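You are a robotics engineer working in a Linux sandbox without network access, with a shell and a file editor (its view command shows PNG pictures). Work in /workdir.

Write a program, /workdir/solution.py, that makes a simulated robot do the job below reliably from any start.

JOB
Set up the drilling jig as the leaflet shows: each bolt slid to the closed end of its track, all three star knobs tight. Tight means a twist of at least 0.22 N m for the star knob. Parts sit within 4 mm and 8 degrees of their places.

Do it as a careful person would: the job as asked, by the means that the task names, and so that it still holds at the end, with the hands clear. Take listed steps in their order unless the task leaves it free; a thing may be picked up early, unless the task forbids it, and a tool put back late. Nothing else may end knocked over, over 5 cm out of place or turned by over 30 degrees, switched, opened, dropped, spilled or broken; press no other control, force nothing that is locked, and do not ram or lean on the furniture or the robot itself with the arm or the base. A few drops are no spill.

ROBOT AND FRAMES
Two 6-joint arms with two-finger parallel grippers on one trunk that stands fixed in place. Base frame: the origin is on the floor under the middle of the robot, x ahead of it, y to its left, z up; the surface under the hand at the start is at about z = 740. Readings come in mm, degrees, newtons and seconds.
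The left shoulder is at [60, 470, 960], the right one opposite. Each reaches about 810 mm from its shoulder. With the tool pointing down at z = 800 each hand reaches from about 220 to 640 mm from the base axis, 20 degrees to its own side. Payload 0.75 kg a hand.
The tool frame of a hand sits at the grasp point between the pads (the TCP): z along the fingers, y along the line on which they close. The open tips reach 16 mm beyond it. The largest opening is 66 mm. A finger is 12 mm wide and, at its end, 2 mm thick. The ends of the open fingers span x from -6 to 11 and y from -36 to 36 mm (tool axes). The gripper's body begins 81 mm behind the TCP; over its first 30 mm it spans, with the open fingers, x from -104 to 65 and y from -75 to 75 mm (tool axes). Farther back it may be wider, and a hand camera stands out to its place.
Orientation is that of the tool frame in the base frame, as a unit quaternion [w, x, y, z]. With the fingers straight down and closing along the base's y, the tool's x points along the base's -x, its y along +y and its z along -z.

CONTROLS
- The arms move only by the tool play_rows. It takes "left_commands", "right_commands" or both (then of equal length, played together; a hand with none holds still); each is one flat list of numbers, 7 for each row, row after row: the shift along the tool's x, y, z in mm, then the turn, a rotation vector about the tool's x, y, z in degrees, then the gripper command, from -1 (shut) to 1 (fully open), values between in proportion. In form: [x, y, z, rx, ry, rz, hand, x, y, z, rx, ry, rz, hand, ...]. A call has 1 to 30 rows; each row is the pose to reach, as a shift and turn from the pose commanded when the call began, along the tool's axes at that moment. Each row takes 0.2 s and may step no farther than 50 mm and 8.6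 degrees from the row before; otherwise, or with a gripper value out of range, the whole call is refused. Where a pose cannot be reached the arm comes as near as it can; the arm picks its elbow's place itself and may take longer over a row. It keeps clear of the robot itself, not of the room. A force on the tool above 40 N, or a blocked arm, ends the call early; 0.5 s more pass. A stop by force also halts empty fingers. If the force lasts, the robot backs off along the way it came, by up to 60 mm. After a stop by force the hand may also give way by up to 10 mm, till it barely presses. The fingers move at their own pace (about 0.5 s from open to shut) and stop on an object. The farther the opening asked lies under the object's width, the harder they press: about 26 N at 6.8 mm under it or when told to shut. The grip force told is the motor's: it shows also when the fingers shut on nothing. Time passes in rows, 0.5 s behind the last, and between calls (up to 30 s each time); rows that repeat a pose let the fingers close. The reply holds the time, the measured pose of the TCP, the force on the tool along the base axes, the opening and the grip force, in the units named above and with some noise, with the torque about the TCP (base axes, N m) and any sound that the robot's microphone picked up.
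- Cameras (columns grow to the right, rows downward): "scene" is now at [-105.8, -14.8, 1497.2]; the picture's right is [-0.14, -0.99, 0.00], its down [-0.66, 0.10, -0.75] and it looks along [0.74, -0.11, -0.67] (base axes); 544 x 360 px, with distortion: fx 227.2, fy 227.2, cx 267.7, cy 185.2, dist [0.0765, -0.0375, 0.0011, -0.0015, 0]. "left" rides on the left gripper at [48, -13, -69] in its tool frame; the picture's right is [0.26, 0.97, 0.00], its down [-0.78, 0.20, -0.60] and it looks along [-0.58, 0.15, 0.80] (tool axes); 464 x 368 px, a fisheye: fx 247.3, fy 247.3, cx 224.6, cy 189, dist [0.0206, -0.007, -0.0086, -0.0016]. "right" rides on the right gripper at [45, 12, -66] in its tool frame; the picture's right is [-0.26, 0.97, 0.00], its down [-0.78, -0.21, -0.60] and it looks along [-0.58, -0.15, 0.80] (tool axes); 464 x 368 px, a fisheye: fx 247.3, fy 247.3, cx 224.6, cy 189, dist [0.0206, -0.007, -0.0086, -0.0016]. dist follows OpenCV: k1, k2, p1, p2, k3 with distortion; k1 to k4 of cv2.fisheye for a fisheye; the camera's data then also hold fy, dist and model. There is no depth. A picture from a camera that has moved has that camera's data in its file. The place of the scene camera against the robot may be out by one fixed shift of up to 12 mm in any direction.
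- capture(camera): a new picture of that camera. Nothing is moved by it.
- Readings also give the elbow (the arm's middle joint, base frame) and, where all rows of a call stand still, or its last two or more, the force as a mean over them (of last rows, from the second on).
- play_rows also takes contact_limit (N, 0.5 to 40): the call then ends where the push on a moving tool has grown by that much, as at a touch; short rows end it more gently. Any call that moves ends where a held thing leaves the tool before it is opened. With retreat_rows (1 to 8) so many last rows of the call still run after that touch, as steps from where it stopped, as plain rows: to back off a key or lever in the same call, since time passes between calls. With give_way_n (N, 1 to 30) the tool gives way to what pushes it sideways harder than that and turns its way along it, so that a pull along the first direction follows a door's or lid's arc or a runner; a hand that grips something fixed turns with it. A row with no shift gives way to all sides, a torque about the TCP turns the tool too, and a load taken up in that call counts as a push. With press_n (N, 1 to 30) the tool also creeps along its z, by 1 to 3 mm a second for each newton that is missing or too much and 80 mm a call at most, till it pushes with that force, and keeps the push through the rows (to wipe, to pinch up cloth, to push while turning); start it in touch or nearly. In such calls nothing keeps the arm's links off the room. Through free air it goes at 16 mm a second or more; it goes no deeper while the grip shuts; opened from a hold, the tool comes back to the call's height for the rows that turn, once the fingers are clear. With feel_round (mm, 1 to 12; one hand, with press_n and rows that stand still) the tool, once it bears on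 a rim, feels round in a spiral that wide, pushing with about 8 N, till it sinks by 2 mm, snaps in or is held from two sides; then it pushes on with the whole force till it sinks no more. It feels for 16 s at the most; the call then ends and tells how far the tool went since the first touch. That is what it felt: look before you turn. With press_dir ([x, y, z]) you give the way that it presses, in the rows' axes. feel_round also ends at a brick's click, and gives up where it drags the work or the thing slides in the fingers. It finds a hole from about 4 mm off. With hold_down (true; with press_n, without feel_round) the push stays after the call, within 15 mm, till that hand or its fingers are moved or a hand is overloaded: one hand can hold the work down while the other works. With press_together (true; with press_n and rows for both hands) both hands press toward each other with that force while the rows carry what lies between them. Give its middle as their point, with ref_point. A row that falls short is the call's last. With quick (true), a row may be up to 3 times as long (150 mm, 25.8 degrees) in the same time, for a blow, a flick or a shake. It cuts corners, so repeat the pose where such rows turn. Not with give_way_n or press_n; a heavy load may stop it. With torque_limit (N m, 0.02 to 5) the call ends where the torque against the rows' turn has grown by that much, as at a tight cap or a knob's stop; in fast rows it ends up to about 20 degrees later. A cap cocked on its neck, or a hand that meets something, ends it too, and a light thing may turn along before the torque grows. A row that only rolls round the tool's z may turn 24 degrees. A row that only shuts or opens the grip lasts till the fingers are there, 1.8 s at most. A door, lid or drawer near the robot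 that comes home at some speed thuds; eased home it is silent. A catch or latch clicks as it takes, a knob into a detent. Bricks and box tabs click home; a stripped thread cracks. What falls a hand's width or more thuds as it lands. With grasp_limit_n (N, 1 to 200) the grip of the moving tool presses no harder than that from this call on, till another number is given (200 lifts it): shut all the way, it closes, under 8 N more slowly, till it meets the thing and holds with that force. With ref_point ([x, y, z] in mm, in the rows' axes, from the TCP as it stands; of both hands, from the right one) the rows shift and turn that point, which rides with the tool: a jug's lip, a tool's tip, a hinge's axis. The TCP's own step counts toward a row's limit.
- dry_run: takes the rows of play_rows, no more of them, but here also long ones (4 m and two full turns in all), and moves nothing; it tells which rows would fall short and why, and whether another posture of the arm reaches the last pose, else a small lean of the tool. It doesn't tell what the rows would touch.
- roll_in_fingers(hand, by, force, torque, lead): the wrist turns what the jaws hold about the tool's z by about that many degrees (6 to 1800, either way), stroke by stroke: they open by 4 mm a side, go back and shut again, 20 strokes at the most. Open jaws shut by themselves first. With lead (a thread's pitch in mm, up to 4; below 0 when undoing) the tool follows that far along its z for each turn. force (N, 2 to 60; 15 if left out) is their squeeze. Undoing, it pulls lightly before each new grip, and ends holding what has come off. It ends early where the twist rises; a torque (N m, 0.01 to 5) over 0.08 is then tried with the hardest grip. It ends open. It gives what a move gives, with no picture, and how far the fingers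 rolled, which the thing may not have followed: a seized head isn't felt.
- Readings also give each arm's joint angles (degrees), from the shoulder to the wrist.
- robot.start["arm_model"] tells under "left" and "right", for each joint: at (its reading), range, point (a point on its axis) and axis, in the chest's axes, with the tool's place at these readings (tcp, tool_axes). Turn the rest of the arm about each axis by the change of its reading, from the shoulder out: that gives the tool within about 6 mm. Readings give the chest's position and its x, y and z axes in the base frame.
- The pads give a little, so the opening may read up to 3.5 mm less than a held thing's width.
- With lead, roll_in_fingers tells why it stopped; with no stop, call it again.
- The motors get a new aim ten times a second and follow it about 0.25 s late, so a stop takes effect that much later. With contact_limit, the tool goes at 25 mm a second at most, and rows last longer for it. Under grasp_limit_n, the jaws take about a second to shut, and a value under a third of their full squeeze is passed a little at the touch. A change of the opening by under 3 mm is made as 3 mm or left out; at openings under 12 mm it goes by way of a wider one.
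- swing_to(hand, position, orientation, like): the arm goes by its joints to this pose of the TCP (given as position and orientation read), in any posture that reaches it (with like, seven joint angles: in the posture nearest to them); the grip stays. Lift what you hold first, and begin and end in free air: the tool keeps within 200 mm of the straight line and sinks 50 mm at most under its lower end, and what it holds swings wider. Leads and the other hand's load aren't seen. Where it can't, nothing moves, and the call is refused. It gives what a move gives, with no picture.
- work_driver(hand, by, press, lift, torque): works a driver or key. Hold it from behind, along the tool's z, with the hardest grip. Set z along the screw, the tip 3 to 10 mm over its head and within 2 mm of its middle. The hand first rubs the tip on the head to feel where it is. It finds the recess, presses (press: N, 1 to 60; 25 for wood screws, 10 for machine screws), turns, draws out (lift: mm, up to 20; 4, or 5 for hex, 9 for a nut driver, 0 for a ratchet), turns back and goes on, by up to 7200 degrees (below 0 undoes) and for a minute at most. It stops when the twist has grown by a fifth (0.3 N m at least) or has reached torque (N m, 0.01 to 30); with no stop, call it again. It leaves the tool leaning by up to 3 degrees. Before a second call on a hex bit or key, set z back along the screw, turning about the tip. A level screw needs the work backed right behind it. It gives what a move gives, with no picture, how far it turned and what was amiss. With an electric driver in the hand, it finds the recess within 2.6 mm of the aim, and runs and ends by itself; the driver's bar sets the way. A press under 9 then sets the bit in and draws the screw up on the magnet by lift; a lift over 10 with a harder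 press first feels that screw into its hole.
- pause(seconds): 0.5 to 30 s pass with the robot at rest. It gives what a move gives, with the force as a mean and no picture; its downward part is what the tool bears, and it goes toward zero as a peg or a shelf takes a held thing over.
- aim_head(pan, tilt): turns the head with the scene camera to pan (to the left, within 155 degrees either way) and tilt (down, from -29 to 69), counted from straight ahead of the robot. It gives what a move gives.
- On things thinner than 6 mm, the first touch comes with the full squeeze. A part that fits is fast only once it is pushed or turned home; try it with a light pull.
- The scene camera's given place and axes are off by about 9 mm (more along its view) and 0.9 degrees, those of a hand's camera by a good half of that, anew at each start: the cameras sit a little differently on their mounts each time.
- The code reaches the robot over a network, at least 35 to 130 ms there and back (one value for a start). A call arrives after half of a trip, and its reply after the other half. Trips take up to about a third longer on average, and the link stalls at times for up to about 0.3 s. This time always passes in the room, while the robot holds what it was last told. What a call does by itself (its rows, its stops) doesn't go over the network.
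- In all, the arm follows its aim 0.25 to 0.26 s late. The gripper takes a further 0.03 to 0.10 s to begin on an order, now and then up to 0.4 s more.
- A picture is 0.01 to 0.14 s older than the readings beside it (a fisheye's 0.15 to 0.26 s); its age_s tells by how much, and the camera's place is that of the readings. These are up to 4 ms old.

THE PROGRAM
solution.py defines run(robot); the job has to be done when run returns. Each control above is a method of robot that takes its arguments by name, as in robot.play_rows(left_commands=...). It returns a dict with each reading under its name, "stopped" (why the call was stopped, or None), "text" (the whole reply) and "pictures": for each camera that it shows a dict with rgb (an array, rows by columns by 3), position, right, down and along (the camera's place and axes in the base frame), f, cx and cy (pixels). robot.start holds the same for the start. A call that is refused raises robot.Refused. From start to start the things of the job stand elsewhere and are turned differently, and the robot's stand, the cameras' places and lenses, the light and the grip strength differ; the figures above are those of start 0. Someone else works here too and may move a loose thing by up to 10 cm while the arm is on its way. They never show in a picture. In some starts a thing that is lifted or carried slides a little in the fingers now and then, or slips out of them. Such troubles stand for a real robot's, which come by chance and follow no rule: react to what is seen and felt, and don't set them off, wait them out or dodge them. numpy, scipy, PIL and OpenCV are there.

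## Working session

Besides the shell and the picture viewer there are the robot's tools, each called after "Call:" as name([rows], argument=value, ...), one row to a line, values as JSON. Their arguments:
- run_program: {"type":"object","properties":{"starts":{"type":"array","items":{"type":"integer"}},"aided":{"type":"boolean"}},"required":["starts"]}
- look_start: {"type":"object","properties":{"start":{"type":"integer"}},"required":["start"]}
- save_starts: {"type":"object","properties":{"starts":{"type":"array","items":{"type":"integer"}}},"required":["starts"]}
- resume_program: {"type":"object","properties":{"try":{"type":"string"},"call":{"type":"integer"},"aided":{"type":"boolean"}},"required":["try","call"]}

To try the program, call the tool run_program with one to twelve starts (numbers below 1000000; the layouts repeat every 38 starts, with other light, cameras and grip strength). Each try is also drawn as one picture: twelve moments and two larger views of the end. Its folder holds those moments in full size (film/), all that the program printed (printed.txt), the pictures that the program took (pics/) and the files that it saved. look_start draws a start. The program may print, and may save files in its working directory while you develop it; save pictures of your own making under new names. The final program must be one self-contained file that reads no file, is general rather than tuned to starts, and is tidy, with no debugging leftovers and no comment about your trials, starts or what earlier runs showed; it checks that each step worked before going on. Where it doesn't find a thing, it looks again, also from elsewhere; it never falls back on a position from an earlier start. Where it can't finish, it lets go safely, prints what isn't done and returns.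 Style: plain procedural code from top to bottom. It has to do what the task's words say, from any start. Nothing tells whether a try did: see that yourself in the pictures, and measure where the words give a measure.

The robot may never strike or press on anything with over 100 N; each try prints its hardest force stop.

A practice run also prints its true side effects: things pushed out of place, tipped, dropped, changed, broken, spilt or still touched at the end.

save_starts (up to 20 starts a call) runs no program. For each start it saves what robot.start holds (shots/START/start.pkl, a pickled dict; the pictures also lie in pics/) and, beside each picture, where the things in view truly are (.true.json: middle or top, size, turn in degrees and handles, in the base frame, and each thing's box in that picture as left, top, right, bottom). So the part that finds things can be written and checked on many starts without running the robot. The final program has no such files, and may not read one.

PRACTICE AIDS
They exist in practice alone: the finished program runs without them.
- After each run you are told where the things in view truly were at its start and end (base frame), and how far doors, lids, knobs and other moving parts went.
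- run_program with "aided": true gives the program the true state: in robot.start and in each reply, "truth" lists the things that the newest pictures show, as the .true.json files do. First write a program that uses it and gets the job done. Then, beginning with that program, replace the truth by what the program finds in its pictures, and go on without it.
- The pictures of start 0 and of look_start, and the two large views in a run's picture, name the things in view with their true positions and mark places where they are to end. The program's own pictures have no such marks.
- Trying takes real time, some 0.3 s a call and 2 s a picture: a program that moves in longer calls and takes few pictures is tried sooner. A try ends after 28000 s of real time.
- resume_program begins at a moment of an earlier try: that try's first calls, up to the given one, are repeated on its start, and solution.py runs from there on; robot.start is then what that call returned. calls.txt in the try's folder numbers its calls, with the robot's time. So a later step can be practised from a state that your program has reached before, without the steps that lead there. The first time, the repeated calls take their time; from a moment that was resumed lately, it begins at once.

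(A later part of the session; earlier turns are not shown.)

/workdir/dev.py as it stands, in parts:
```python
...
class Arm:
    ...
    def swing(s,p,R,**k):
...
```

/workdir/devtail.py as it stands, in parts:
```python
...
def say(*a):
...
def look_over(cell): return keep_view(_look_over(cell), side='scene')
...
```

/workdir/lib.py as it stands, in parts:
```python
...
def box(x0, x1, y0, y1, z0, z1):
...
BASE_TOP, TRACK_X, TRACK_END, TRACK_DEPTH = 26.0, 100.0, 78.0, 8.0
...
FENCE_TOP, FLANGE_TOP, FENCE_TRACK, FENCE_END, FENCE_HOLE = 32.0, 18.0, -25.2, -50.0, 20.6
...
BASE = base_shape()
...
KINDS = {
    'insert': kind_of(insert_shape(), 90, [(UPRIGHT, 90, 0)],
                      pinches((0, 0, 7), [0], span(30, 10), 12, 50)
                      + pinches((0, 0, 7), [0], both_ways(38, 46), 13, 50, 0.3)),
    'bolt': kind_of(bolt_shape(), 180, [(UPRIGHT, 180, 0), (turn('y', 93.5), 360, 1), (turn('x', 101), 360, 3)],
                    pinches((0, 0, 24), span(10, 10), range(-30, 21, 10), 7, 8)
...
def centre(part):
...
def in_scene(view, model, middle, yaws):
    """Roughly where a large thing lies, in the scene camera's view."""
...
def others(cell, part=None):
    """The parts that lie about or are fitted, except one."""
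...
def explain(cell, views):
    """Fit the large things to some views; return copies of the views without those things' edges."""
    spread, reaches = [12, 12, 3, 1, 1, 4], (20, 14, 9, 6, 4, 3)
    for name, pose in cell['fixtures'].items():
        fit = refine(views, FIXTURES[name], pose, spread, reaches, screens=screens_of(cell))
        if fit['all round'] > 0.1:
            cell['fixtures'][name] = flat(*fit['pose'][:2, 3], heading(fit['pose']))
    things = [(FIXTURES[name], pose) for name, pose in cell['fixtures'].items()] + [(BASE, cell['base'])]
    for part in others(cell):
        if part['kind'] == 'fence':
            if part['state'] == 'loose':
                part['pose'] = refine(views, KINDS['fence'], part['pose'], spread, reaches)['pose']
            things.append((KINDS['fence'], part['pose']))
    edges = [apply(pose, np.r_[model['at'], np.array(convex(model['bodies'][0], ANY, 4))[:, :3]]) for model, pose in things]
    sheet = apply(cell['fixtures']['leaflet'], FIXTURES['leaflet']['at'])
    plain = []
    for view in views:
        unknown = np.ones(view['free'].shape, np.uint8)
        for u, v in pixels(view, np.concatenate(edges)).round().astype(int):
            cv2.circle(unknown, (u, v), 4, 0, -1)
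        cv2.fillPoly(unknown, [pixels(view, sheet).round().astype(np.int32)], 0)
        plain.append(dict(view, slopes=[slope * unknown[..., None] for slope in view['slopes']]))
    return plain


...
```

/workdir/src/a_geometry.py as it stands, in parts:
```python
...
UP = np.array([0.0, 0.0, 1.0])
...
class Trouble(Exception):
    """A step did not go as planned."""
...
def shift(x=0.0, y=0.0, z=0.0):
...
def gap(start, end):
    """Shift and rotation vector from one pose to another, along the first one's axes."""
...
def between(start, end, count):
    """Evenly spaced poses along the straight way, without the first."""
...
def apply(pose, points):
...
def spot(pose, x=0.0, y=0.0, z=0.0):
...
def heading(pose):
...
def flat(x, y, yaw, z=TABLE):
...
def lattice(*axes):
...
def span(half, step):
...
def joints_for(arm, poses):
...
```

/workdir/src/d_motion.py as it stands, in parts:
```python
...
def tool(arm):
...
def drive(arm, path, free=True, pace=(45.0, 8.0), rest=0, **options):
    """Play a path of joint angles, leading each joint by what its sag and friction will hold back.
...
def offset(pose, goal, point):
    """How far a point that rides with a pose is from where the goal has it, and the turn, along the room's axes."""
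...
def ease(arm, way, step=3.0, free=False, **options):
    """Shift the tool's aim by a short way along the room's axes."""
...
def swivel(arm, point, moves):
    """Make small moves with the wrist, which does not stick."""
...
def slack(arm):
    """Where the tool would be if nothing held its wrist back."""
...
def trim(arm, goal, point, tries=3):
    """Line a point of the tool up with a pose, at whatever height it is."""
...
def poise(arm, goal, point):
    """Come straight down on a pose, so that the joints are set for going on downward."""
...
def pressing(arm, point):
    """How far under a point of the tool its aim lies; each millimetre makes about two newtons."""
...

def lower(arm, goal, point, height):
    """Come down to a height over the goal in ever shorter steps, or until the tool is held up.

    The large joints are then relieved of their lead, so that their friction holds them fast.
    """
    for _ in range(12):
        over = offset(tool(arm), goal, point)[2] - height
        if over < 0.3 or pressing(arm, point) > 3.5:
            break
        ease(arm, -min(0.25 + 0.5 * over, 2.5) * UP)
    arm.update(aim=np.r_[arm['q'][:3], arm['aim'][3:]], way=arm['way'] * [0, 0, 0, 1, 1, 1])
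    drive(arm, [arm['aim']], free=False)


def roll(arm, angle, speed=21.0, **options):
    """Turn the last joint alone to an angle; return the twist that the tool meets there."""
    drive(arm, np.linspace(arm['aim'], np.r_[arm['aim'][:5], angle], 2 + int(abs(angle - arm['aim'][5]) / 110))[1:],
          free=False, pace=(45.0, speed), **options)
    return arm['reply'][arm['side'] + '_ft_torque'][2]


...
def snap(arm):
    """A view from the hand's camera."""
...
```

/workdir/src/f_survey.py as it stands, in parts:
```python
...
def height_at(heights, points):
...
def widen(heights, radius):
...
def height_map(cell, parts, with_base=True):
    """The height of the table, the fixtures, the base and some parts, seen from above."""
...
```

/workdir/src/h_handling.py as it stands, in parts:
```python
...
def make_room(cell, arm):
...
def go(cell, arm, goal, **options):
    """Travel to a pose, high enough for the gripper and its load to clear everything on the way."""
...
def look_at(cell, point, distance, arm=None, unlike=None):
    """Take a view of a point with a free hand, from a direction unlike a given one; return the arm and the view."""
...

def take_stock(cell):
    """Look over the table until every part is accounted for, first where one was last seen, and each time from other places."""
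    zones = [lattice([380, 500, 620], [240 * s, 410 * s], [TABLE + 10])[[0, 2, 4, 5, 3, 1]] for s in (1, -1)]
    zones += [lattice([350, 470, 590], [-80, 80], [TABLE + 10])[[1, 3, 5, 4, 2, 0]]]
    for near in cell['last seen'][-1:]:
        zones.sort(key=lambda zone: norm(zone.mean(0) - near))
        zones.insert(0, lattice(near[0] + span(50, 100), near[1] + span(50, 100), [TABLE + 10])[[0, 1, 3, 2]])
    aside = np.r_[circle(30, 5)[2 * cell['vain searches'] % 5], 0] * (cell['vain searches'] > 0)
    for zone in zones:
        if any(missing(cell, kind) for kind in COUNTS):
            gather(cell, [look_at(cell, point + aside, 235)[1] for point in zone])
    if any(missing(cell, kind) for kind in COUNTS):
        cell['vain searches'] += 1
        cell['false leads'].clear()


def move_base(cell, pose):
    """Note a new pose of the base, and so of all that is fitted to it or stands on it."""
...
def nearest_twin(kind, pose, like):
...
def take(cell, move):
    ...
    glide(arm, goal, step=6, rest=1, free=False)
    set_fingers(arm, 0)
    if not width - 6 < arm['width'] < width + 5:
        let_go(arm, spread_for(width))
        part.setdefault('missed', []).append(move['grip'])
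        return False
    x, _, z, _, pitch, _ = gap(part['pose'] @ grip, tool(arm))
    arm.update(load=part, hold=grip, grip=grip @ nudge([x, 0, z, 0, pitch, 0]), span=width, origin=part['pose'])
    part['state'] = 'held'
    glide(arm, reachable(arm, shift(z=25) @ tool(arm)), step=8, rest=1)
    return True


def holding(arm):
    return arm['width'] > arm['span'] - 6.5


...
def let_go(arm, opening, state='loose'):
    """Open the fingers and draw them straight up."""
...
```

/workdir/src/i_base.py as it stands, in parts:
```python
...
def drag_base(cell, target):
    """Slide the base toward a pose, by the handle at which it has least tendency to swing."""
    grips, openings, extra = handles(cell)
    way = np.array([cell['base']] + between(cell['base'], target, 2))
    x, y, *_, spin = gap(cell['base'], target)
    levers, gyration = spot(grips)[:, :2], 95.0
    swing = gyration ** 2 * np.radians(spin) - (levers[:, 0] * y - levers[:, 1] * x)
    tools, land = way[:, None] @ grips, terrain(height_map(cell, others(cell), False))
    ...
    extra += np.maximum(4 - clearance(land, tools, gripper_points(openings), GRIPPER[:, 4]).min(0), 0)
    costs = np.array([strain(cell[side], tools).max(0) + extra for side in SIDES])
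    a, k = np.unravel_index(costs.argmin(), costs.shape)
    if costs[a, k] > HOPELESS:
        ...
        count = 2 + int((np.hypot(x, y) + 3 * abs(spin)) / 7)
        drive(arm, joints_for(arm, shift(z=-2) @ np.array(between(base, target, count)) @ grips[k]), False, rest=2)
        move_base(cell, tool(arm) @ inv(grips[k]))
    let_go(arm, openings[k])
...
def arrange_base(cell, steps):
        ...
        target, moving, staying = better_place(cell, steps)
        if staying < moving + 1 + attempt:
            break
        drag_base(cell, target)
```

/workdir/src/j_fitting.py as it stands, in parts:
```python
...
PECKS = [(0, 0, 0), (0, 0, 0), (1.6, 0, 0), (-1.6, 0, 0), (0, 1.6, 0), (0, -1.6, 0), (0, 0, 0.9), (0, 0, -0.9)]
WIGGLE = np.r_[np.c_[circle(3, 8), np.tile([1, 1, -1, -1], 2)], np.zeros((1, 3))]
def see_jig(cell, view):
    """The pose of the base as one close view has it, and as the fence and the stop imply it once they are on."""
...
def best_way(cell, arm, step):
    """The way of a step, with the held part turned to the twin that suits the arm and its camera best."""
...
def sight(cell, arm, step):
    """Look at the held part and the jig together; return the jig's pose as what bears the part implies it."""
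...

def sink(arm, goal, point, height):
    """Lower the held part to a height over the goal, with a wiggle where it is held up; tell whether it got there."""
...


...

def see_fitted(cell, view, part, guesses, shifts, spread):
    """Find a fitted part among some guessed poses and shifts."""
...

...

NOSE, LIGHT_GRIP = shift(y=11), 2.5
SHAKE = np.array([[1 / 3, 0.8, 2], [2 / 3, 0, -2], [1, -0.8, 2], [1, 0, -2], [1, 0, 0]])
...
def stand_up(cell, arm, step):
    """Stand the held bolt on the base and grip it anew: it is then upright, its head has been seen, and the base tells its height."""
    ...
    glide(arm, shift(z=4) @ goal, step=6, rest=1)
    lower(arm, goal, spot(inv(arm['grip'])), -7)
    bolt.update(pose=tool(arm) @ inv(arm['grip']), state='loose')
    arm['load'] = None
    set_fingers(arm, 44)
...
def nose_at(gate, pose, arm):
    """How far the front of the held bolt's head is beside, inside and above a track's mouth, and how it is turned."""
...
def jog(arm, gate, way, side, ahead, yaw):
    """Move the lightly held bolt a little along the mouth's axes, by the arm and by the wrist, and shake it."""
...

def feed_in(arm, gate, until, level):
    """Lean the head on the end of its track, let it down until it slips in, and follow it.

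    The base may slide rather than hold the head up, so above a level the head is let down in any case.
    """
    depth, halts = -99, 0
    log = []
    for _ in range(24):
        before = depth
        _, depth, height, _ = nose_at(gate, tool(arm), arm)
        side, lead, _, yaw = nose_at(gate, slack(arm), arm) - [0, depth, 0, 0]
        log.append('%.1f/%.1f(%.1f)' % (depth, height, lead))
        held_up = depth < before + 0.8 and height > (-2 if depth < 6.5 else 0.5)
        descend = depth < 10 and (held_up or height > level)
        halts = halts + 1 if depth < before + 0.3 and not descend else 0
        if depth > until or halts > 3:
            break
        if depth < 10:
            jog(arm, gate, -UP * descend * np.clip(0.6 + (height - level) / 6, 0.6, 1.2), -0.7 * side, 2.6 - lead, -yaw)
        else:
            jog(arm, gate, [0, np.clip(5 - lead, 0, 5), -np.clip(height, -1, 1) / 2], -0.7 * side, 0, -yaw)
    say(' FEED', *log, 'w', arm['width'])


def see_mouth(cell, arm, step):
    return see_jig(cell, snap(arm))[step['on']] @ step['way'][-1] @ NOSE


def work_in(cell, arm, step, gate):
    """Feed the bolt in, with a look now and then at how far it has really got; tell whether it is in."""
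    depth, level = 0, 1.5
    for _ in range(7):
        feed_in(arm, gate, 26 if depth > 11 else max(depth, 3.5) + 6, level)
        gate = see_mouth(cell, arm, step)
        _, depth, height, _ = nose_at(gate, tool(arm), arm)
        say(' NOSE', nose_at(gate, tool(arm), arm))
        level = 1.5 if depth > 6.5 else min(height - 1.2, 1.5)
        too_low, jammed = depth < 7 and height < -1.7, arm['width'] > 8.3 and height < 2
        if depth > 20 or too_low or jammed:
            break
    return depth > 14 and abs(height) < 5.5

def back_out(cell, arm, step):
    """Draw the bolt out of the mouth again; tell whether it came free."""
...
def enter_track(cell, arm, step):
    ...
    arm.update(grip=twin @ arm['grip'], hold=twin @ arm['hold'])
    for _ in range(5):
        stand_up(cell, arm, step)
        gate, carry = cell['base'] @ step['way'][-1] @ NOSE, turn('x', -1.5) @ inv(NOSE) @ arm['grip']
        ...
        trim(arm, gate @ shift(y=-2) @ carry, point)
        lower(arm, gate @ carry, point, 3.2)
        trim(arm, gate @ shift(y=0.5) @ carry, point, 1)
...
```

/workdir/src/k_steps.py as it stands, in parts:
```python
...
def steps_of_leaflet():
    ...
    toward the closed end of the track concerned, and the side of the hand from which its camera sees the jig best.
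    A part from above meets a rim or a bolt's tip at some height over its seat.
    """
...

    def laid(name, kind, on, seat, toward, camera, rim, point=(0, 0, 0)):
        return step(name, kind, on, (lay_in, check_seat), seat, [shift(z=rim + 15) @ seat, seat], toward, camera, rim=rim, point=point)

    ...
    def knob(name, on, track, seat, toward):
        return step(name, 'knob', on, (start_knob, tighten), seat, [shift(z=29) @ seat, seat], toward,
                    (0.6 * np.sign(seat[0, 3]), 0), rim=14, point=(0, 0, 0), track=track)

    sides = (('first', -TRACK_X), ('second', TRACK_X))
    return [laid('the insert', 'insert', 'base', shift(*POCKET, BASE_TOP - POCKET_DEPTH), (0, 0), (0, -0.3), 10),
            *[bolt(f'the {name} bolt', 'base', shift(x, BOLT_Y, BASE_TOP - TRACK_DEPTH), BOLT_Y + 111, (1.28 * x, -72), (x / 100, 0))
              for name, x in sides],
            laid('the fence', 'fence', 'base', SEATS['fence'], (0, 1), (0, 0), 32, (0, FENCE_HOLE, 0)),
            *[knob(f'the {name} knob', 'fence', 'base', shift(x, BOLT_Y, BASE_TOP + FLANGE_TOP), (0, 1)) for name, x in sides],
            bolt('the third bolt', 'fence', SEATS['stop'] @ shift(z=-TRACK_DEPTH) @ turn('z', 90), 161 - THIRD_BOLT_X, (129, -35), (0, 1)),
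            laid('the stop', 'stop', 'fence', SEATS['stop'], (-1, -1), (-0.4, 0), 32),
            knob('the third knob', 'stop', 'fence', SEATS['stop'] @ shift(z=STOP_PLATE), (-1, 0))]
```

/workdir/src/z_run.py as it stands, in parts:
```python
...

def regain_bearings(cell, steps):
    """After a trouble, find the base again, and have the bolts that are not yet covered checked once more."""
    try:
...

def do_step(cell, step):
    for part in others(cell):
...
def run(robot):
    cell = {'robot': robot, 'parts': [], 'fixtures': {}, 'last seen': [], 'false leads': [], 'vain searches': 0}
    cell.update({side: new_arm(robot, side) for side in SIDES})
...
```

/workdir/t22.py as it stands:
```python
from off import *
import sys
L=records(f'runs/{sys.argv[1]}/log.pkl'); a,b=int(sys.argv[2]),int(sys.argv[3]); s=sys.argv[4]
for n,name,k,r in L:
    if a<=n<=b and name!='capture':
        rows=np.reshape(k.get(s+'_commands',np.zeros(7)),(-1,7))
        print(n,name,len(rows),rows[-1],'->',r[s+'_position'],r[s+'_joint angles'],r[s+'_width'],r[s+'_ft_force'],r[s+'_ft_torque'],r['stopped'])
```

```bash
cd /workdir; python t22.py 034_start13 158 171 right | cut -c1-200; python t22.py 034_start12 120 134 left | cut -c1-200;  python t22.py 034_start12 203 217 right | cut -c1-200
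```

```text
158 play_rows 6 [-24.4 -38.2  -0.3   1.    0.4  -0.   -1. ] -> [515.0, -82.8, 802.6] [38.8, 55.8, 0.0, 49.7, 5.2, 67.0, -47.1] 6.5 [-7.2, -4.8, 1.4] [-0.02, 0.11, -0.05] None
159 play_rows 2 [ -9.7  -9.7 -22.3   2.2  -2.2  -0.5  -1. ] -> [519.7, -79.9, 807.3] [38.7, 55.8, 0.0, 48.8, 5.3, 66.6, -47.3] 6.5 [0.1, 0.3, -3.5] [-0.11, 0.02, -0.08] None
160 play_rows 1 [ 5.   3.3  3.5 -0.7  0.7 -0.2 -1. ] -> [518.5, -81.3, 805.7] [38.7, 55.7, 0.0, 49.3, 5.3, 66.5, -48.0] 6.5 [13.8, 12.6, -3.1] [-0.09, 0.08, -0.06] None
161 play_rows 4 [ 7.8  5.2 26.1 -1.2  1.1  0.1 -1. ] -> [518.7, -82.7, 796.2] [38.6, 56.2, 0.0, 50.2, 5.1, 65.0, -48.1] 6.5 [-3.2, -2.9, 1.9] [0.08, 0.05, -0.11] None
162 play_rows 1 [ 0.1  1.1 -0.  -0.3  0.   0.7 -1. ] -> [518.0, -83.1, 793.7] [38.5, 56.3, 0.0, 50.5, 5.4, 64.9, -47.9] 6.5 [3.8, 3.4, 2.2] [-0.1, 0.03, 0.14] None
164 play_rows 1 [-2.   0.1 -0.  -0.  -0.6  0.3 -1. ] -> [516.3, -83.1, 792.6] [38.5, 56.5, 0.0, 50.2, 5.7, 65.5, -47.9] 6.5 [-9.8, -7.7, 2.0] [-0.11, 0.01, 0.06] None
165 play_rows 1 [-1.3 -0.9 -0.   0.3 -0.4  0.1 -1. ] -> [518.9, -80.7, 792.8] [38.5, 56.5, 0.0, 50.2, 6.0, 64.3, -47.9] 6.5 [4.3, 3.8, 0.6] [-0.13, 0.04, 0.06] None
166 play_rows 1 [ 2.   1.5 -0.  -0.4  0.6 -0.4 -1. ] -> [517.0, -81.9, 792.5] [38.5, 56.5, 0.0, 50.3, 6.0, 65.0, -47.8] 6.5 [-0.1, 0.7, 0.8] [0.06, -0.07, -0.12] None
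167 play_rows 1 [-0.2 -0.2  0.4  0.1 -0.1 -0.  -1. ] -> [516.7, -82.2, 792.3] [38.5, 56.5, 0.0, 50.2, 6.0, 65.1, -47.8] 6.5 [-2.5, -2.2, 0.4] [0.06, -0.05, -0.09] None
168 play_rows 1 [-5.  -2.5 -7.1  0.7 -0.7 -0.2 -1. ] -> [517.4, -82.0, 793.2] [38.5, 56.6, 0.0, 50.0, 5.9, 65.2, -47.9] 6.5 [-7.1, -6.6, -1.1] [0.0, 0.09, -0.03] None
169 play_rows 1 [ 0.3  2.6 -0.  -0.7  0.1  0.2 -1. ] -> [516.4, -81.6, 794.9] [38.5, 56.6, 0.0, 49.7, 6.3, 65.9, -47.9] 6.5 [-5.3, -4.4, -0.3] [-0.01, -0.07, -0.07] None
170 play_rows 5 [ 5.   5.6 10.4 -1.6  1.   0.1 -1. ] -> [513.3, -82.2, 790.8] [38.5, 57.1, 0.0, 49.5, 6.8, 66.5, -47.5] 6.8 [-10.4, -8.6, 2.0] [0.05, -0.14, -0.08] None
171 play_rows 5 [ 0.6  3.1  0.7 -0.9  0.1  0.1 -1. ] -> [512.7, -83.8, 790.6] [38.2, 57.2, 0.0, 49.3, 7.1, 67.3, -47.9] 7.2 [0.0, -1.7, 2.1] [-0.09, 0.01, -0.05] None
120 play_rows 2 [-5.3  5.9 -4.5 -0.2 -1.1 -1.  -1. ] -> [275.6, -35.3, 811.3] [66.4, 50.2, 0.0, 58.3, 1.3, 72.5, -1.3] 6.1 [-5.4, 13.0, 1.3] [0.09, -0.04, -0.06] None
121 play_rows 1 [ -0.8  -6.  -13.2   0.   -1.    0.6  -1. ] -> [275.8, -35.9, 813.2] [66.5, 50.0, 0.0, 58.3, 1.3, 72.4, -1.3] 6.1 [5.8, -12.8, -4.1] [-0.06, -0.07, -0.12] None
122 play_rows 1 [ 1.1 -2.   1.1  0.   0.2  0.2 -1. ] -> [273.3, -36.1, 812.9] [66.7, 49.8, 0.0, 58.8, 1.3, 72.2, -1.2] 6.1 [7.4, -14.3, -3.6] [0.1, 0.0, -0.13] None
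123 play_rows 4 [ 3.9  0.8 25.9  0.   1.5  0.1 -1. ] -> [273.3, -37.4, 802.9] [66.8, 50.7, 0.0, 59.0, 1.2, 70.9, -1.1] 6.1 [1.0, -0.3, 2.7] [0.11, 0.01, 0.06] None
124 play_rows 1 [ 2.5  0.8 -0.  -0.2  0.7 -0.1 -1. ] -> [273.2, -35.1, 800.7] [66.8, 50.9, 0.0, 59.0, 0.8, 71.2, -1.0] 6.1 [0.0, 0.2, 2.0] [-0.05, 0.03, -0.08] None
126 play_rows 1 [ 0.4  1.  -0.  -0.3  0.1  0.3 -1. ] -> [273.3, -33.7, 800.5] [66.9, 51.0, 0.0, 59.0, 0.5, 71.5, -1.0] 6.1 [-1.5, 3.8, 2.2] [-0.1, 0.03, 0.06] None
127 play_rows 1 [-1.3  1.  -0.  -0.3 -0.4  0.2 -1. ] -> [273.1, -33.4, 799.4] [66.9, 51.1, 0.0, 59.0, 0.5, 71.6, -1.0] 6.1 [-2.9, 6.5, 1.7] [0.01, 0.07, 0.12] None
128 play_rows 1 [-1.6  1.1 -0.  -0.3 -0.5 -0.  -1. ] -> [274.4, -34.1, 799.3] [66.9, 51.1, 0.0, 59.0, 0.2, 71.2, -1.0] 6.1 [-4.1, 9.0, 2.7] [0.0, 0.05, 0.08] None
129 play_rows 1 [-0.   0.   1.4 -0.   0.  -0.  -1. ] -> [274.7, -34.0, 797.3] [66.9, 51.3, 0.0, 59.0, 0.2, 71.1, -1.0] 6.1 [-4.6, 9.1, 2.5] [0.02, 0.05, 0.13] None
130 play_rows 1 [-2.6  1.6 -4.3 -0.  -0.6 -0.2 -1. ] -> [276.0, -35.7, 796.9] [66.9, 51.3, 0.0, 59.0, 0.0, 70.5, -1.0] 6.1 [0.9, -1.0, -0.2] [0.03, -0.01, -0.04] None
131 play_rows 1 [ 1.8  1.4 -0.  -0.4  0.5 -0.1 -1. ] -> [276.9, -34.1, 797.0] [66.9, 51.3, 0.0, 59.0, -0.4, 70.8, -1.0] 6.1 [1.5, -2.6, -0.1] [-0.02, 0.05, -0.06] None
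132 play_rows 5 [ 1.7  2.1  8.  -0.6  0.6 -0.3 -1. ] -> [278.2, -32.6, 793.6] [66.9, 51.8, 0.0, 58.9, -1.0, 70.9, -1.0] 7.1 [0.7, 0.7, 1.8] [0.14, 0.03, -0.1] None
133 play_rows 5 [ 0.1  1.8 -0.  -0.5  0.  -0.  -1. ] -> [279.0, -31.7, 793.2] [66.9, 51.8, 0.0, 58.9, -1.5, 71.0, -0.9] 7.1 [-2.8, 5.9, 1.7] [-0.11, 0.01, -0.09] None
134 play_rows 5 [-0.   1.6 -0.  -0.5 -0.  -0.1 -1. ] -> [280.1, -31.7, 793.2] [66.9, 51.8, 0.0, 58.9, -1.8, 70.9, -0.6] 7.1 [-1.0, 1.0, 2.1] [-0.09, -0.01, -0.11] None
203 play_rows 5 [-13.8  57.   -8.3  -2.4   0.3 -11.3  -1. ] -> [360.2, -213.7, 809.2] [38.8, 23.4, 0.0, 109.2, 4.4, 47.5, -74.3] 6.1 [1.0, 0.7, 2.5] [-0.07, 0.03, -0.04] None
204 play_rows 2 [-0.7  4.   3.3 -0.4 -0.1 -0.2 -1. ] -> [355.5, -214.3, 805.1] [39.0, 23.5, 0.0, 110.2, 4.9, 46.6, -74.5] 6.1 [1.5, 0.5, 3.4] [-0.11, 0.03, -0.02] None
205 play_rows 4 [ 0.7 -0.5  9.   0.   0.1  0.1 -1. ] -> [355.1, -214.3, 797.6] [39.1, 24.4, 0.0, 110.5, 5.0, 45.3, -74.7] 6.1 [1.8, 1.5, 2.9] [-0.04, 0.04, -0.05] None
206 play_rows 1 [ 0.9 -1.  -0.   0.3  0.3  0.2 -1. ] -> [355.3, -215.3, 796.2] [39.1, 24.6, 0.0, 110.5, 4.6, 45.3, -74.4] 6.1 [-1.7, -1.2, 2.6] [0.05, 0.05, 0.03] None
208 play_rows 1 [-3.  -3.9 -0.1  1.1 -0.9 -0.3 -1. ] -> [356.4, -212.8, 794.8] [39.1, 24.7, 0.0, 110.5, 5.2, 44.4, -75.1] 6.1 [-0.8, -0.8, 1.7] [-0.07, 0.02, -0.06] None
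209 play_rows 1 [ 0.6 -2.  -0.   0.6  0.2  0.4 -1. ] -> [358.0, -212.7, 794.5] [39.1, 24.8, 0.0, 110.5, 4.9, 43.9, -74.8] 6.1 [-1.8, -2.5, 2.8] [-0.03, 0.08, 0.0] None
210 play_rows 1 [ 0.2 -0.   2.   0.   0.   0.  -1. ] -> [358.8, -212.6, 792.8] [39.1, 25.1, 0.0, 110.5, 4.6, 43.6, -74.0] 6.1 [-3.4, -4.3, 1.7] [0.0, 0.08, 0.05] None
211 play_rows 1 [ 0.1 -0.   1.2  0.   0.   0.  -1. ] -> [359.2, -212.1, 792.5] [39.2, 25.1, 0.0, 110.5, 4.6, 43.4, -74.0] 6.1 [-1.5, -1.4, 2.5] [-0.03, 0.08, 0.05] None
212 play_rows 1 [ 0.1 -0.   1.1  0.   0.   0.  -1. ] -> [359.3, -212.2, 790.6] [39.2, 25.4, 0.0, 110.5, 4.6, 43.1, -74.0] 6.1 [-1.8, -2.8, 1.9] [-0.07, 0.02, 0.03] None
213 play_rows 1 [-0.3 -3.3 -3.7  0.6 -0.2  0.1 -1. ] -> [359.5, -211.9, 790.7] [39.2, 25.4, 0.0, 110.5, 4.6, 43.0, -74.0] 6.1 [-2.3, -1.3, -0.7] [0.01, -0.1, 0.02] None
214 play_rows 1 [ 0.1 -1.  -0.   0.3  0.  -0.7 -1. ] -> [360.6, -211.2, 790.7] [39.2, 25.4, 0.0, 110.5, 4.5, 42.7, -74.5] 6.1 [-0.5, -0.4, -0.1] [0.0, 0.11, -0.13] None
215 play_rows 5 [ 2.1  1.4  6.4 -0.5  0.5  0.4 -1. ] -> [360.6, -212.3, 787.0] [39.2, 25.9, 0.0, 110.5, 4.2, 42.5, -73.8] 7.1 [-5.7, -4.2, 2.4] [0.03, -0.13, -0.05] None
216 play_rows 5 [ 0.1 -0.6  0.6  0.2  0.  -0.  -1. ] -> [361.2, -211.3, 786.7] [39.2, 26.0, 0.0, 110.5, 4.2, 42.1, -73.9] 7.1 [-5.1, -3.9, 2.9] [0.03, -0.15, -0.04] None
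217 play_rows 5 [ 0.2 -1.2 -0.   0.3  0.1  0.1 -1. ] -> [362.3, -211.1, 786.5] [39.2, 26.0, 0.0, 110.4, 3.9, 41.9, -73.2] 7.1 [-5.3, -2.7, 4.6] [0.0, 0.07, -0.13] None
```

```bash
cd /workdir; cat > /tmp/p1.py <<'EOF'
import re
def sub(path, old, new, count=1):
    s=open(path).read()
    assert s.count(old)>=1, (path, old)
    open(path,'w').write(s.replace(old,new,count))
def between_(path, start, end, new):
    s=open(path).read(); a=s.index(start); b=s.index(end,a)
    open(path,'w').write(s[:a]+new+s[b:])
EOF
cp /tmp/p1.py ed.py
cat > /tmp/e.py <<'EOF'
import sys; sys.path.insert(0,'/workdir')
from ed import *
J='src/j_fitting.py'
between_('src/d_motion.py','def lower(','def roll(','''def lower(arm, goal, point, height):
    """Come down to a height over the goal in ever shorter steps, or until the tool is held up."""
    for _ in range(12):
        over = offset(tool(arm), goal, point)[2] - height
        if over < 0.3 or pressing(arm, point) > 3.5:
            break
        ease(arm, -min(0.25 + 0.5 * over, 2.5) * UP)


def relieve(arm):
    """Take the lead off the large joints, so that they stay where they are when the fingers open."""
    arm.update(aim=np.r_[arm['q'][:3], arm['aim'][3:]], way=arm['way'] * [0, 0, 0, 1, 1, 1])
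    drive(arm, [arm['aim']], free=False)


''')
sub(J,"    lower(arm, goal, spot(inv(arm['grip'])), -7)\n","    lower(arm, goal, spot(inv(arm['grip'])), -7)\n    relieve(arm)\n")
between_(J,'def feed_in(','def back_out(','''def feed_in(arm, gate, until, level):
    """Lean the head on the end of its track, let it down until it slips in, and follow it with the wrist.

    The base may slide rather than hold the head up, so above a level the head is let down in any case.
    """
    depth, halts = -99, 0
    log = []
    for _ in range(24):
        before = depth
        _, depth, height, _ = nose_at(gate, tool(arm), arm)
        side, aim, _, yaw = nose_at(gate, slack(arm), arm)
        log.append('%.1f/%.1f(%.1f,%.1f)' % (depth, height, aim - depth, arm['width']))
        descend = height > level or (2 < before and depth < min(before + 0.6, 5) and height > -2)
        halts = halts + 1 if depth < before + 0.3 and not descend else 0
        if depth > until or halts > 3 or arm['width'] > TIPPED:
            break
        ahead = min(depth + 2.6, 6 if height > level + 0.7 else 99) - aim
        jog(arm, gate, -UP * descend * np.clip(0.5 + (height - level) / 5, 0.5, 1.2), -0.7 * side, ahead, -yaw)
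    say(' FEED', *log)


def follow_on(arm, gate):
    """Carry the bolt some way along its track once the head is in."""
    log = []
    for _ in range(8):
        _, depth, height, _ = nose_at(gate, tool(arm), arm)
        side, aim, _, yaw = nose_at(gate, slack(arm), arm)
        log.append('%.1f/%.1f(%.1f,%.1f)' % (depth, height, aim - depth, arm['width']))
        if depth > 25 or arm['width'] > TIPPED:
            break
        jog(arm, gate, [0, np.clip(5 + depth - aim, 0, 5), -np.clip(height, -1, 1) / 2], -0.7 * side, 0, -yaw)
    say(' FOLLOW', *log)


def see_mouth(cell, arm, step):
    return see_jig(cell, snap(arm))[step['on']] @ step['way'][-1] @ NOSE


def work_in(cell, arm, step, gate, level):
    """Feed the bolt in, with a look now and then at how far it has really got; tell whether it is in."""
    depth = 0
    for _ in range(6):
        if depth < 9.5:
            feed_in(arm, gate, 11.5 + depth / 6, level)
        else:
            follow_on(arm, gate)
        gate = see_mouth(cell, arm, step)
        _, depth, height, _ = nose_at(gate, tool(arm), arm)
        say(' NOSE', nose_at(gate, tool(arm), arm))
        depth, level = depth - 1.3 * max(arm['width'] - 7.2, 0), min(height - 0.7, level)
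        if depth > 19 or arm['width'] > TIPPED or (depth < 9.5 and height < -1.7):
            break
    return depth > 14 and abs(height) < 5.5


''')
sub(J,"NOSE, LIGHT_GRIP = shift(y=11), 2.5","NOSE, LIGHT_GRIP, TIPPED = shift(y=11), 2.5, 8.5")
sub(J,"    for _ in range(5):\n        stand_up(","    for level in (0.3, -0.3, 0.8, 0, -0.6, 0.5):\n        stand_up(")
sub(J,"lower(arm, gate @ carry, point, 3.2)","lower(arm, gate @ carry, point, level + 3)")
sub(J,"work_in(cell, arm, step, gate)\n        except","work_in(cell, arm, step, gate, level)\n        except")
between_(J,'def sink(','def see_fitted(','''def sink(arm, goal, point, height, stride=2.5):
    """Lower the held part to a height over the goal, with a wiggle where it is held up; tell whether it got there."""
    wiggles = 0
    for _ in range(16):
        off = offset(tool(arm), goal, point)
        say('  sink', off, pressing(arm, point))
        if off[2] < height:
            return True
        if pressing(arm, point) < 1 + stride:
            trim(arm, goal, point, 2 * (height < 0 < off[2]) + (off[2] > 12))
            ease(arm, -min(stride, off[2] - height + 2) * UP)
        elif wiggles < 2:
            swivel(arm, point, WIGGLE)
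            wiggles += 1
        else:
            break
    return False


def thread_on(cell, arm, step):
    """Lower the held part until it has passed the rim of its pocket or the tips of its bolts.

    Return the tool's pose at the seat, and the point of the tool that has to be lined up with it.
    """
    seat = best_way(cell, arm, step)[-1]
    go(cell, arm, cell['base'] @ shift(z=step['rim'] + 22) @ seat @ arm['grip'], rest=2)
    jig, middle = sight(cell, arm, step), step['leads'].mean(0)
    for x, y, yaw in PECKS:
        rim = shift(*spot(seat, *middle) + 0.7 * step['toward']) @ flat(x, y, yaw, step['rim']) @ shift(*-spot(seat, *middle)) @ seat
        poise(arm, jig @ shift(z=5.5) @ rim @ arm['grip'], spot(inv(arm['grip']), *middle))
        jig = sight(cell, arm, step)
        goal, point = jig @ rim @ arm['grip'], spot(inv(arm['grip']), *middle)
        say(' hover', x, y, yaw, offset(tool(arm), goal, point))
        if norm(offset(tool(arm), goal, point)[:2]) < 3.5 and sink(arm, goal, point, -4.5):
            jig = sight(cell, arm, step)
            heights = apply(inv(jig @ rim) @ arm['load']['pose'], step['leads'])[:, 2]
            say(' leads', heights, gap(jig @ seat, arm['load']['pose']))
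            if heights.max() < -1.8:
                return jig @ shift(*1.5 * step['toward']) @ seat @ arm['grip'], spot(inv(arm['grip']), *middle)
        ease(arm, (10 + pressing(arm, point)) * UP)
    raise Trouble(f"{step['name']} does not go on")


def lay_in(cell, arm, step):
    """Lower the insert into its pocket, or the fence or the stop over the bolts."""
    for _ in range(3):
        goal, point = thread_on(cell, arm, step)
        sink(arm, goal, point, 1.5, 5)
        if offset(tool(arm), goal, point)[2] < 4.5:
            step['part'] = arm['load']
            let_go(arm, arm['span'] + 10, 'fitted')
            step['part']['pose'] = nearest_twin(step['kind'], cell['base'] @ step['seat'], step['part']['pose'])
            return
    raise Trouble(f"{step['name']} does not go down to its seat")


''')
K='src/k_steps.py'
sub(K,"    A part from above meets a rim or a bolt's tip at some height over its seat.","    A part from above meets a rim or a bolt's tip with its leading points, at some height over its seat.")
sub(K,"camera, rim, point=(0, 0, 0)):","camera, rim, leads):")
sub(K,"toward, camera, rim=rim, point=point)","toward, camera, rim=rim, leads=leads)")
sub(K,"rim=14, point=(0, 0, 0), track=track)","rim=14, leads=np.zeros((1, 3)), track=track)")
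sub(K,"(0, 0), (0, -0.3), 10)","(0, 0), (0, -0.3), 10, box(-25, 25, -25, 25, 0, 0))")
sub(K,"32, (0, FENCE_HOLE, 0))","32, lattice([-TRACK_X, TRACK_X], [FENCE_HOLE], [0]))")
sub(K,"(-0.4, 0), 32)","(-0.4, 0), 32, np.zeros((1, 3)))")
H='src/h_handling.py'
sub(H,"    return arm['width'] > arm['span'] - 6.5","    return abs(arm['width'] - arm['span']) < 6.5")
sub(H,"    part['state'] = 'held'\n","    if part['kind'] == 'fence':\n        arm['origin'] = cell.setdefault('home of the fence', part['pose'])\n    part['state'] = 'held'\n")
Z='src/z_run.py'
between_(Z,'def regain_bearings(','def do_step(','''def regain_bearings(cell):
    """Find the base again after a trouble."""
    try:
        see_jig(cell, look_at(cell, spot(cell['base'], z=BASE_TOP), 230)[1])
    except Trouble:
        make_room(cell, None)
        move_base(cell, in_scene(look_over(cell), BASE, spot(cell['base']), heading(cell['base']) + span(60, 6))['pose'])
        see_jig(cell, look_at(cell, spot(cell['base'], z=BASE_TOP), 200)[1])


def doubt_bolts(cell, steps):
    """Have the bolts checked once more that a trouble may have shifted, unless something lies over them."""
    covers = [part for part in others(cell) if part['state'] == 'loose' and part['kind'] in ('fence', 'stop')]
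    for step in [step for step in steps if step['part']][::-1]:
        if step['kind'] != 'bolt' or any(norm(centre(part) - centre(step['part'])) < 12 + norm(KINDS[part['kind']]['corners'], axis=1).max() * 0.8
                                         for part in covers):
            break
        step['done'] = False


''')
sub(Z,"regain_bearings(cell, steps)\n","regain_bearings(cell)\n")
sub(Z,"            take_stock(cell)\n","            take_stock(cell)\n            doubt_bolts(cell, steps)\n")
sub(Z,"'vain searches': 0}","'vain searches': 0, 'vain drags': 0}")
I='src/i_base.py'
sub(I,'''    """Slide the base toward a pose, by the handle at which it has least tendency to swing."""
''','''    """Slide the base toward a pose, by the handle at which it has least tendency to swing.

    A side that hangs over the table's edge catches on it, so that side is raised to go back.
    """
''')
sub(I,"    costs = np.array([strain","    overhang = cell['edge'] - apply(way[::len(way) - 1], BASE['bodies'][0])[..., 0].min(1)\n    raised = overhang[0] > max(overhang[1] + 3, 10)\n    extra += raised * (tools[0, :, 0, 3] - tools[0, :, 0, 3].min()) / 25\n    costs = np.array([strain")
sub(I,'''        drive(arm, joints_for(arm, shift(z=-2) @ np.array(between(base, target, count)) @ grips[k]), False, rest=2)
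''','''        path = [shift(z=11 if raised else -2) @ pose for pose in [base] + between(base, target, count)]
        drive(arm, joints_for(arm, np.array(path + [shift(z=-2) @ target]) @ grips[k]), False, rest=2)
''')
sub(I,'''        if staying < moving + 1 + attempt:
            break
        drag_base(cell, target)''','''        if staying < moving + 1 + attempt + 1.5 * cell['vain drags']:
            break
        try:
            drag_base(cell, target)
        except Trouble:
            cell['vain drags'] += 1
            raise''')
EOF
python /tmp/e.py; grep -n "point'\]" src/*.py; grep -n "def between" -A8 src/a_geometry.py; grep -n "def on_base" -A6 src/*.py; grep -n "def restore" -A14 devtail.py
```

```text
52:def between(start, end, count):
53-    """Evenly spaced poses along the straight way, without the first."""
54-    step = gap(start, end)
55-    return [start @ nudge(step * k / count) for k in range(1, count + 1)]
56-
57-
58-def apply(pose, points):
59-    return np.asarray(points, float) @ np.swapaxes(pose[..., :3, :3], -1, -2) + pose[..., None, :3, 3]
60-
src/f_survey.py:52:def on_base(cell, part):
src/f_survey.py-53-    x, y, z = spot(inv(cell['base']), *centre(part))
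src/f_survey.py-54-    return abs(x) < 150 and abs(y) < 100 and z > BASE_TOP
src/f_survey.py-55-
src/f_survey.py-56-
src/f_survey.py-57-def screens_of(cell, but=None):
src/f_survey.py-58-    """The solids of all parts but one, in the room's frame."""
41:def restore(robot, path):
42-    DEV['n'], cell = pickle.load(open('/workdir/runs/' + path, 'rb')); cell['robot'] = robot
43-    for side in SIDES: cell[side].update(robot=robot, reply=robot.start); cell[side].setdefault('adrift',False)
44-    steps = steps_of_leaflet()
45-    for t, (part, done) in zip(steps, cell['steps']): t.update(part=part, done=done)
46-    cell['steps'] = steps
47-    return cell
48-def overlay(view, kind, pose):
49-    with open('fits.pkl', 'ab') as f: pickle.dump((view['n'], kind, pose), f)
50-def spy(name, after=None, before=None):
51-    inner = globals()[name]
52-    def outer(*a, **k):
53-        memo = before(*a, **k) if before else None
54-        r = inner(*a, **k)
55-        if after: after(r, memo, *a, **k)
```

```bash
cd /workdir; cat > /tmp/e.py <<'EOF'
import sys; sys.path.insert(0,'/workdir')
from ed import *
Z='src/z_run.py'
between_(Z,"    covers = [part for","        step['done'] = False",'''    covers = widen(height_map(cell, [part for part in others(cell) if part['state'] == 'loose'], False), 8)
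    for step in [step for step in steps if step['part']][::-1]:
        if step['kind'] != 'bolt' or height_at(covers, centre(step['part'])) > centre(step['part'])[2]:
            break
''')
sub('src/i_base.py',"[base] + between(base, target, count)","[base] * 4 + between(base, target, count)")
sub('src/j_fitting.py',"sink(arm, goal, point, 1.5, 5)","sink(arm, goal, point, 2.2, 5)")
sub('devtail.py',"cell['robot'] = robot\n","cell['robot'] = robot; cell.setdefault('vain drags',0)\n")
EOF
python /tmp/e.py; cat src/f_survey.py | sed -n 1,75p; python build.py x8.py
```

```text
# ---------------------------------------------------------------- what lies where

CELL, MAP_ORIGIN, MAP_SIZE = 2.0, np.array([100.0, -760.0]), (420, 760)
COUNTS = {'insert': 1, 'bolt': 3, 'fence': 1, 'knob': 3, 'stop': 1}
GRAIN = {'insert': 4.0, 'bolt': 2.0, 'fence': 4.0, 'knob': 3.0, 'stop': 3.5}
CONVINCING = {'insert': 0.36, 'bolt': 0.2, 'fence': 0.36, 'knob': 0.32, 'stop': 0.4}


def cells(points):
    return np.clip(np.round((points[..., :2] - MAP_ORIGIN) / CELL), 0, np.subtract(MAP_SIZE, 1)).astype(np.int32)


def height_at(heights, points):
    index = cells(np.asarray(points))
    return heights[index[..., 0], index[..., 1]]


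def footprint(points):
    layer = np.zeros(MAP_SIZE, np.uint8)
    return cv2.fillConvexPoly(layer, cv2.convexHull(np.ascontiguousarray(cells(points)[:, ::-1])), 1) > 0


def widen(heights, radius):
    return cv2.dilate(heights, cv2.getStructuringElement(cv2.MORPH_ELLIPSE, (2 * int(radius / CELL) + 1,) * 2))


def height_map(cell, parts, with_base=True):
    """The height of the table, the fixtures, the base and some parts, seen from above."""
    heights = np.full(MAP_SIZE, TABLE, np.float32)
    if with_base:
        sunk = [(box(x - 6, x + 6, -100, TRACK_END, 0, 0), 0.5) for x in (-TRACK_X, TRACK_X)]
        sunk += [(box(-x, x, -y, y, 0, 0) + [*POCKET, 0], POCKET_DEPTH) for x, y in ((48, 19), (27, 27))]
        for outline, depth in [(BASE['bodies'][0], 0)] + sunk:
            heights[footprint(apply(cell['base'], outline))] = TABLE + BASE_TOP - depth
    things = [(FIXTURES[name], pose) for name, pose in cell['fixtures'].items()]
    for model, pose in things + [(KINDS[part['kind']], part['pose']) for part in parts]:
        for body in model['bodies']:
            points = apply(pose, body)
            heights = np.maximum(heights, footprint(points) * np.float32(points[:, 2].max()))
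    return heights


def others(cell, part=None):
    """The parts that lie about or are fitted, except one."""
    return [other for other in cell['parts'] if other is not part and other['state'] != 'held']


def fitted(cell, kind):
    return next((part for part in cell['parts'] if part['kind'] == kind and part['state'] == 'fitted'), None)


def on_base(cell, part):
    x, y, z = spot(inv(cell['base']), *centre(part))
    return abs(x) < 150 and abs(y) < 100 and z > BASE_TOP


def screens_of(cell, but=None):
    """The solids of all parts but one, in the room's frame."""
    return [planes @ inv(part['pose']) for part in cell['parts'] if part is not but
            for planes in KINDS[part['kind']]['solids']]


def clearness(view, points, margin=10):
    """How well a view shows some points: 0 where they are hidden or outside it."""
    free = cv2.erode(view['free'], np.ones((2 * margin + 1,) * 2, np.uint8), borderValue=0)
    uv = np.clip(pixels(view, points), -1, 1000)
    return sample(free, uv[:, None])[:, 0] * (200 / norm(points - spot(view['eye']), axis=1)) ** 4


def corner_strength(view):
    du, dv = view['slopes']
    weight = cv2.erode(view['free'], np.ones((5, 5), np.uint8)) / ((du * du + dv * dv).sum(2) + 0.04 ** 2)
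    a, b, c = (cv2.GaussianBlur(x.sum(2) * weight, (0, 0), 6) for x in (du * du, du * dv, dv * dv))
    return (a + c) / 2 - np.hypot((a - c) / 2, b)
```

Call:
run_program(starts=[12,13,14,15], aided=true)

```text
start 12: the program ran to its end; ended at 1305 s after 725 calls; force stops 0; side effects: none; picture: runs/035_start12/film.png
truly, at the start (base frame, mm): jig base middle [476.0, -71.0, 753.0], turned -27.0 degrees; backing insert middle [490.0, -435.0, 754.0], turned -136.0 degrees; jig fence middle [492.0, -321.0, 765.0], turned 178.0 degrees; fence stop middle [612.0, -440.0, 760.0], turned 49.0 degrees; track bolt middle [369.0, 223.0, 745.0], turned -179.0 degrees; track bolt middle [501.0, 166.0, 769.0], turned -25.0 degrees; track bolt middle [620.0, 292.0, 760.0], turned -149.0 degrees; star knob middle [448.0, 354.0, 758.0], turned 172.0 degrees; star knob middle [515.0, 224.0, 767.0], turned -158.0 degrees; star knob middle [590.0, 248.0, 767.0], turned 90.0 degrees; knob board middle [515.0, 210.0, 744.0], turned -90.0 degrees; fence board middle [491.0, -371.0, 761.0], turned -92.0 degrees
truly, at the end (base frame, mm): jig base middle [428.0, -68.0, 753.0], turned -75.0 degrees; backing insert middle [392.0, -98.0, 760.0], turned -165.0 degrees; jig fence middle [475.0, -56.0, 782.0], turned -74.0 degrees; fence stop middle [612.0, -440.0, 760.0], turned 49.0 degrees; track bolt middle [369.0, 223.0, 745.0], turned -179.0 degrees; star knob middle [448.0, 354.0, 758.0], turned 172.0 degrees; star knob middle [466.0, 46.0, 802.0], turned 40.0 degrees; star knob middle [520.0, -146.0, 802.0], turned 133.0 degrees; fence board middle [491.0, -371.0, 761.0], turned -92.0 degrees; knob board middle [515.0, 210.0, 744.0], turned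 -90.0 degrees
Trouble: the left arm did not get where it was sent
Trouble: the left arm did not get where it was sent
Trouble: the left arm did not get where it was sent
Trouble: the left arm did not get where it was sent
Trouble: the left arm did not get where it was sent
Trouble: the left arm did not get where it was sent
Trouble: the left arm did not get where it was sent
Trouble: the left arm did not get where it was sent
Trouble: the left arm did not get where it was sent
Trouble: the left arm did not get where it was sent
Trouble: the left arm did not get where it was sent
Trouble: the left arm did not get where it was sent
Trouble: the left arm did not get where it was sent
Trouble: the left arm did not get where it was sent
Trouble: the left arm did not get where it was sent
Trouble: the left arm did not get where it was sent
Not done: the third bolt, the stop, the third knob

start 13: the program ran to its end; ended at 1343 s after 803 calls; force stops 0; side effects: none; picture: runs/035_start13/film.png
truly, at the start (base frame, mm): jig base middle [527.0, 29.0, 753.0], turned 89.0 degrees; backing insert middle [409.0, -343.0, 754.0], turned -40.0 degrees; jig fence middle [500.0, -219.0, 765.0], turned -180.0 degrees; fence stop middle [402.0, -437.0, 751.0], turned 145.0 degrees; track bolt middle [421.0, 284.0, 769.0], turned 101.0 degrees; track bolt middle [500.0, 295.0, 769.0], turned -143.0 degrees; track bolt middle [590.0, 273.0, 769.0], turned -90.0 degrees; star knob middle [347.0, 342.0, 758.0], turned 60.0 degrees; star knob middle [471.0, 348.0, 767.0], turned 44.0 degrees; star knob middle [602.0, 374.0, 767.0], turned -87.0 degrees; fence board middle [500.0, -270.0, 761.0], turned -90.0 degrees; knob board middle [515.0, 310.0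, 744.0], turned -90.0 degrees
truly, at the end (base frame, mm): jig base middle [342.0, -3.0, 753.0], turned 78.0 degrees; backing insert middle [387.0, 8.0, 762.0], turned -102.0 degrees; jig fence middle [295.0, 7.0, 781.0], turned 78.0 degrees; fence stop middle [318.0, -38.0, 791.0], turned 78.0 degrees; track bolt middle [311.0, -37.0, 810.0], turned 163.0 degrees; star knob middle [311.0, -37.0, 834.0], turned 41.0 degrees; star knob middle [295.0, 108.0, 802.0], turned -134.0 degrees; star knob middle [254.0, -87.0, 800.0], turned -15.0 degrees; knob board middle [515.0, 310.0, 744.0], turned -90.0 degrees; fence board middle [500.0, -270.0, 761.0], turned -90.0 degrees
Trouble: a knob is not where it was
The jig is set up.

start 14: the program ran to its end; ended at 1293 s after 838 calls; force stops 0; side effects: none; picture: runs/035_start14/film.png
truly, at the start (base frame, mm): jig base middle [465.0, 12.0, 753.0], turned 89.0 degrees; backing insert middle [488.0, -478.0, 745.0], turned 150.0 degrees; jig fence middle [523.0, -280.0, 765.0], turned -173.0 degrees; fence stop middle [511.0, -382.0, 760.0], turned -110.0 degrees; track bolt middle [373.0, 225.0, 745.0], turned 173.0 degrees; track bolt middle [515.0, 223.0, 769.0], turned -90.0 degrees; track bolt middle [590.0, 223.0, 769.0], turned -90.0 degrees; star knob middle [391.0, 344.0, 758.0], turned -19.0 degrees; star knob middle [515.0, 298.0, 767.0], turned 90.0 degrees; star knob middle [598.0, 295.0, 767.0], turned -94.0 degrees; knob board middle [515.0, 260.0, 744.0], turned -90.0 degrees; fence board middle [500.0, -320.0, 761.0], turned -90.0 degrees
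truly, at the end (base frame, mm): jig base middle [390.0, -24.0, 753.0], turned 92.0 degrees; backing insert middle [432.0, -3.0, 760.0], turned 2.0 degrees; jig fence middle [342.0, -25.0, 782.0], turned 92.0 degrees; fence stop middle [376.0, -63.0, 792.0], turned 93.0 degrees; star knob middle [369.0, -63.0, 834.0], turned -10.0 degrees; star knob middle [319.0, 74.0, 802.0], turned -60.0 degrees; star knob middle [326.0, -126.0, 802.0], turned -67.0 degrees; fence board middle [500.0, -320.0, 761.0], turned -90.0 degrees; knob board middle [515.0, 260.0, 744.0], turned -90.0 degrees
The jig is set up.

start 15: the program ran to its end; ended at 1421 s after 880 calls; force stops 0; side effects: none; picture: runs/035_start15/film.png
truly, at the start (base frame, mm): jig base middle [442.0, 193.0, 753.0], turned 172.0 degrees; backing insert middle [321.0, -210.0, 754.0], turned -68.0 degrees; jig fence middle [450.0, -119.0, 765.0], turned -180.0 degrees; fence stop middle [476.0, -312.0, 751.0], turned -68.0 degrees; track bolt middle [385.0, 340.0, 769.0], turned -142.0 degrees; track bolt middle [465.0, 397.0, 769.0], turned 67.0 degrees; track bolt middle [544.0, 371.0, 769.0], turned -88.0 degrees; star knob middle [345.0, 452.0, 758.0], turned 21.0 degrees; star knob middle [408.0, 424.0, 767.0], turned -94.0 degrees; star knob middle [570.0, 466.0, 767.0], turned 70.0 degrees; fence board middle [450.0, -170.0, 761.0], turned -90.0 degrees; knob board middle [467.0, 406.0, 744.0], turned -88.0 degrees
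truly, at the end (base frame, mm): jig base middle [358.0, 122.0, 753.0], turned -168.0 degrees; backing insert middle [330.0, 159.0, 760.0], turned -78.0 degrees; jig fence middle [366.0, 76.0, 782.0], turned -168.0 degrees; fence stop middle [399.0, 116.0, 792.0], turned -168.0 degrees; star knob middle [400.0, 110.0, 834.0], turned 155.0 degrees; star knob middle [469.0, 78.0, 802.0], turned 66.0 degrees; star knob middle [274.0, 36.0, 802.0], turned 92.0 degrees; knob board middle [468.0, 406.0, 744.0], turned -88.0 degrees; fence board middle [450.0, -170.0, 761.0], turned -90.0 degrees
Trouble: the left arm did not get where it was sent
Trouble: the left arm was stopped (stopped in row 5 (left hand): the held thing left the tool; the commanded pose is now the measured one)
The jig is set up.
```

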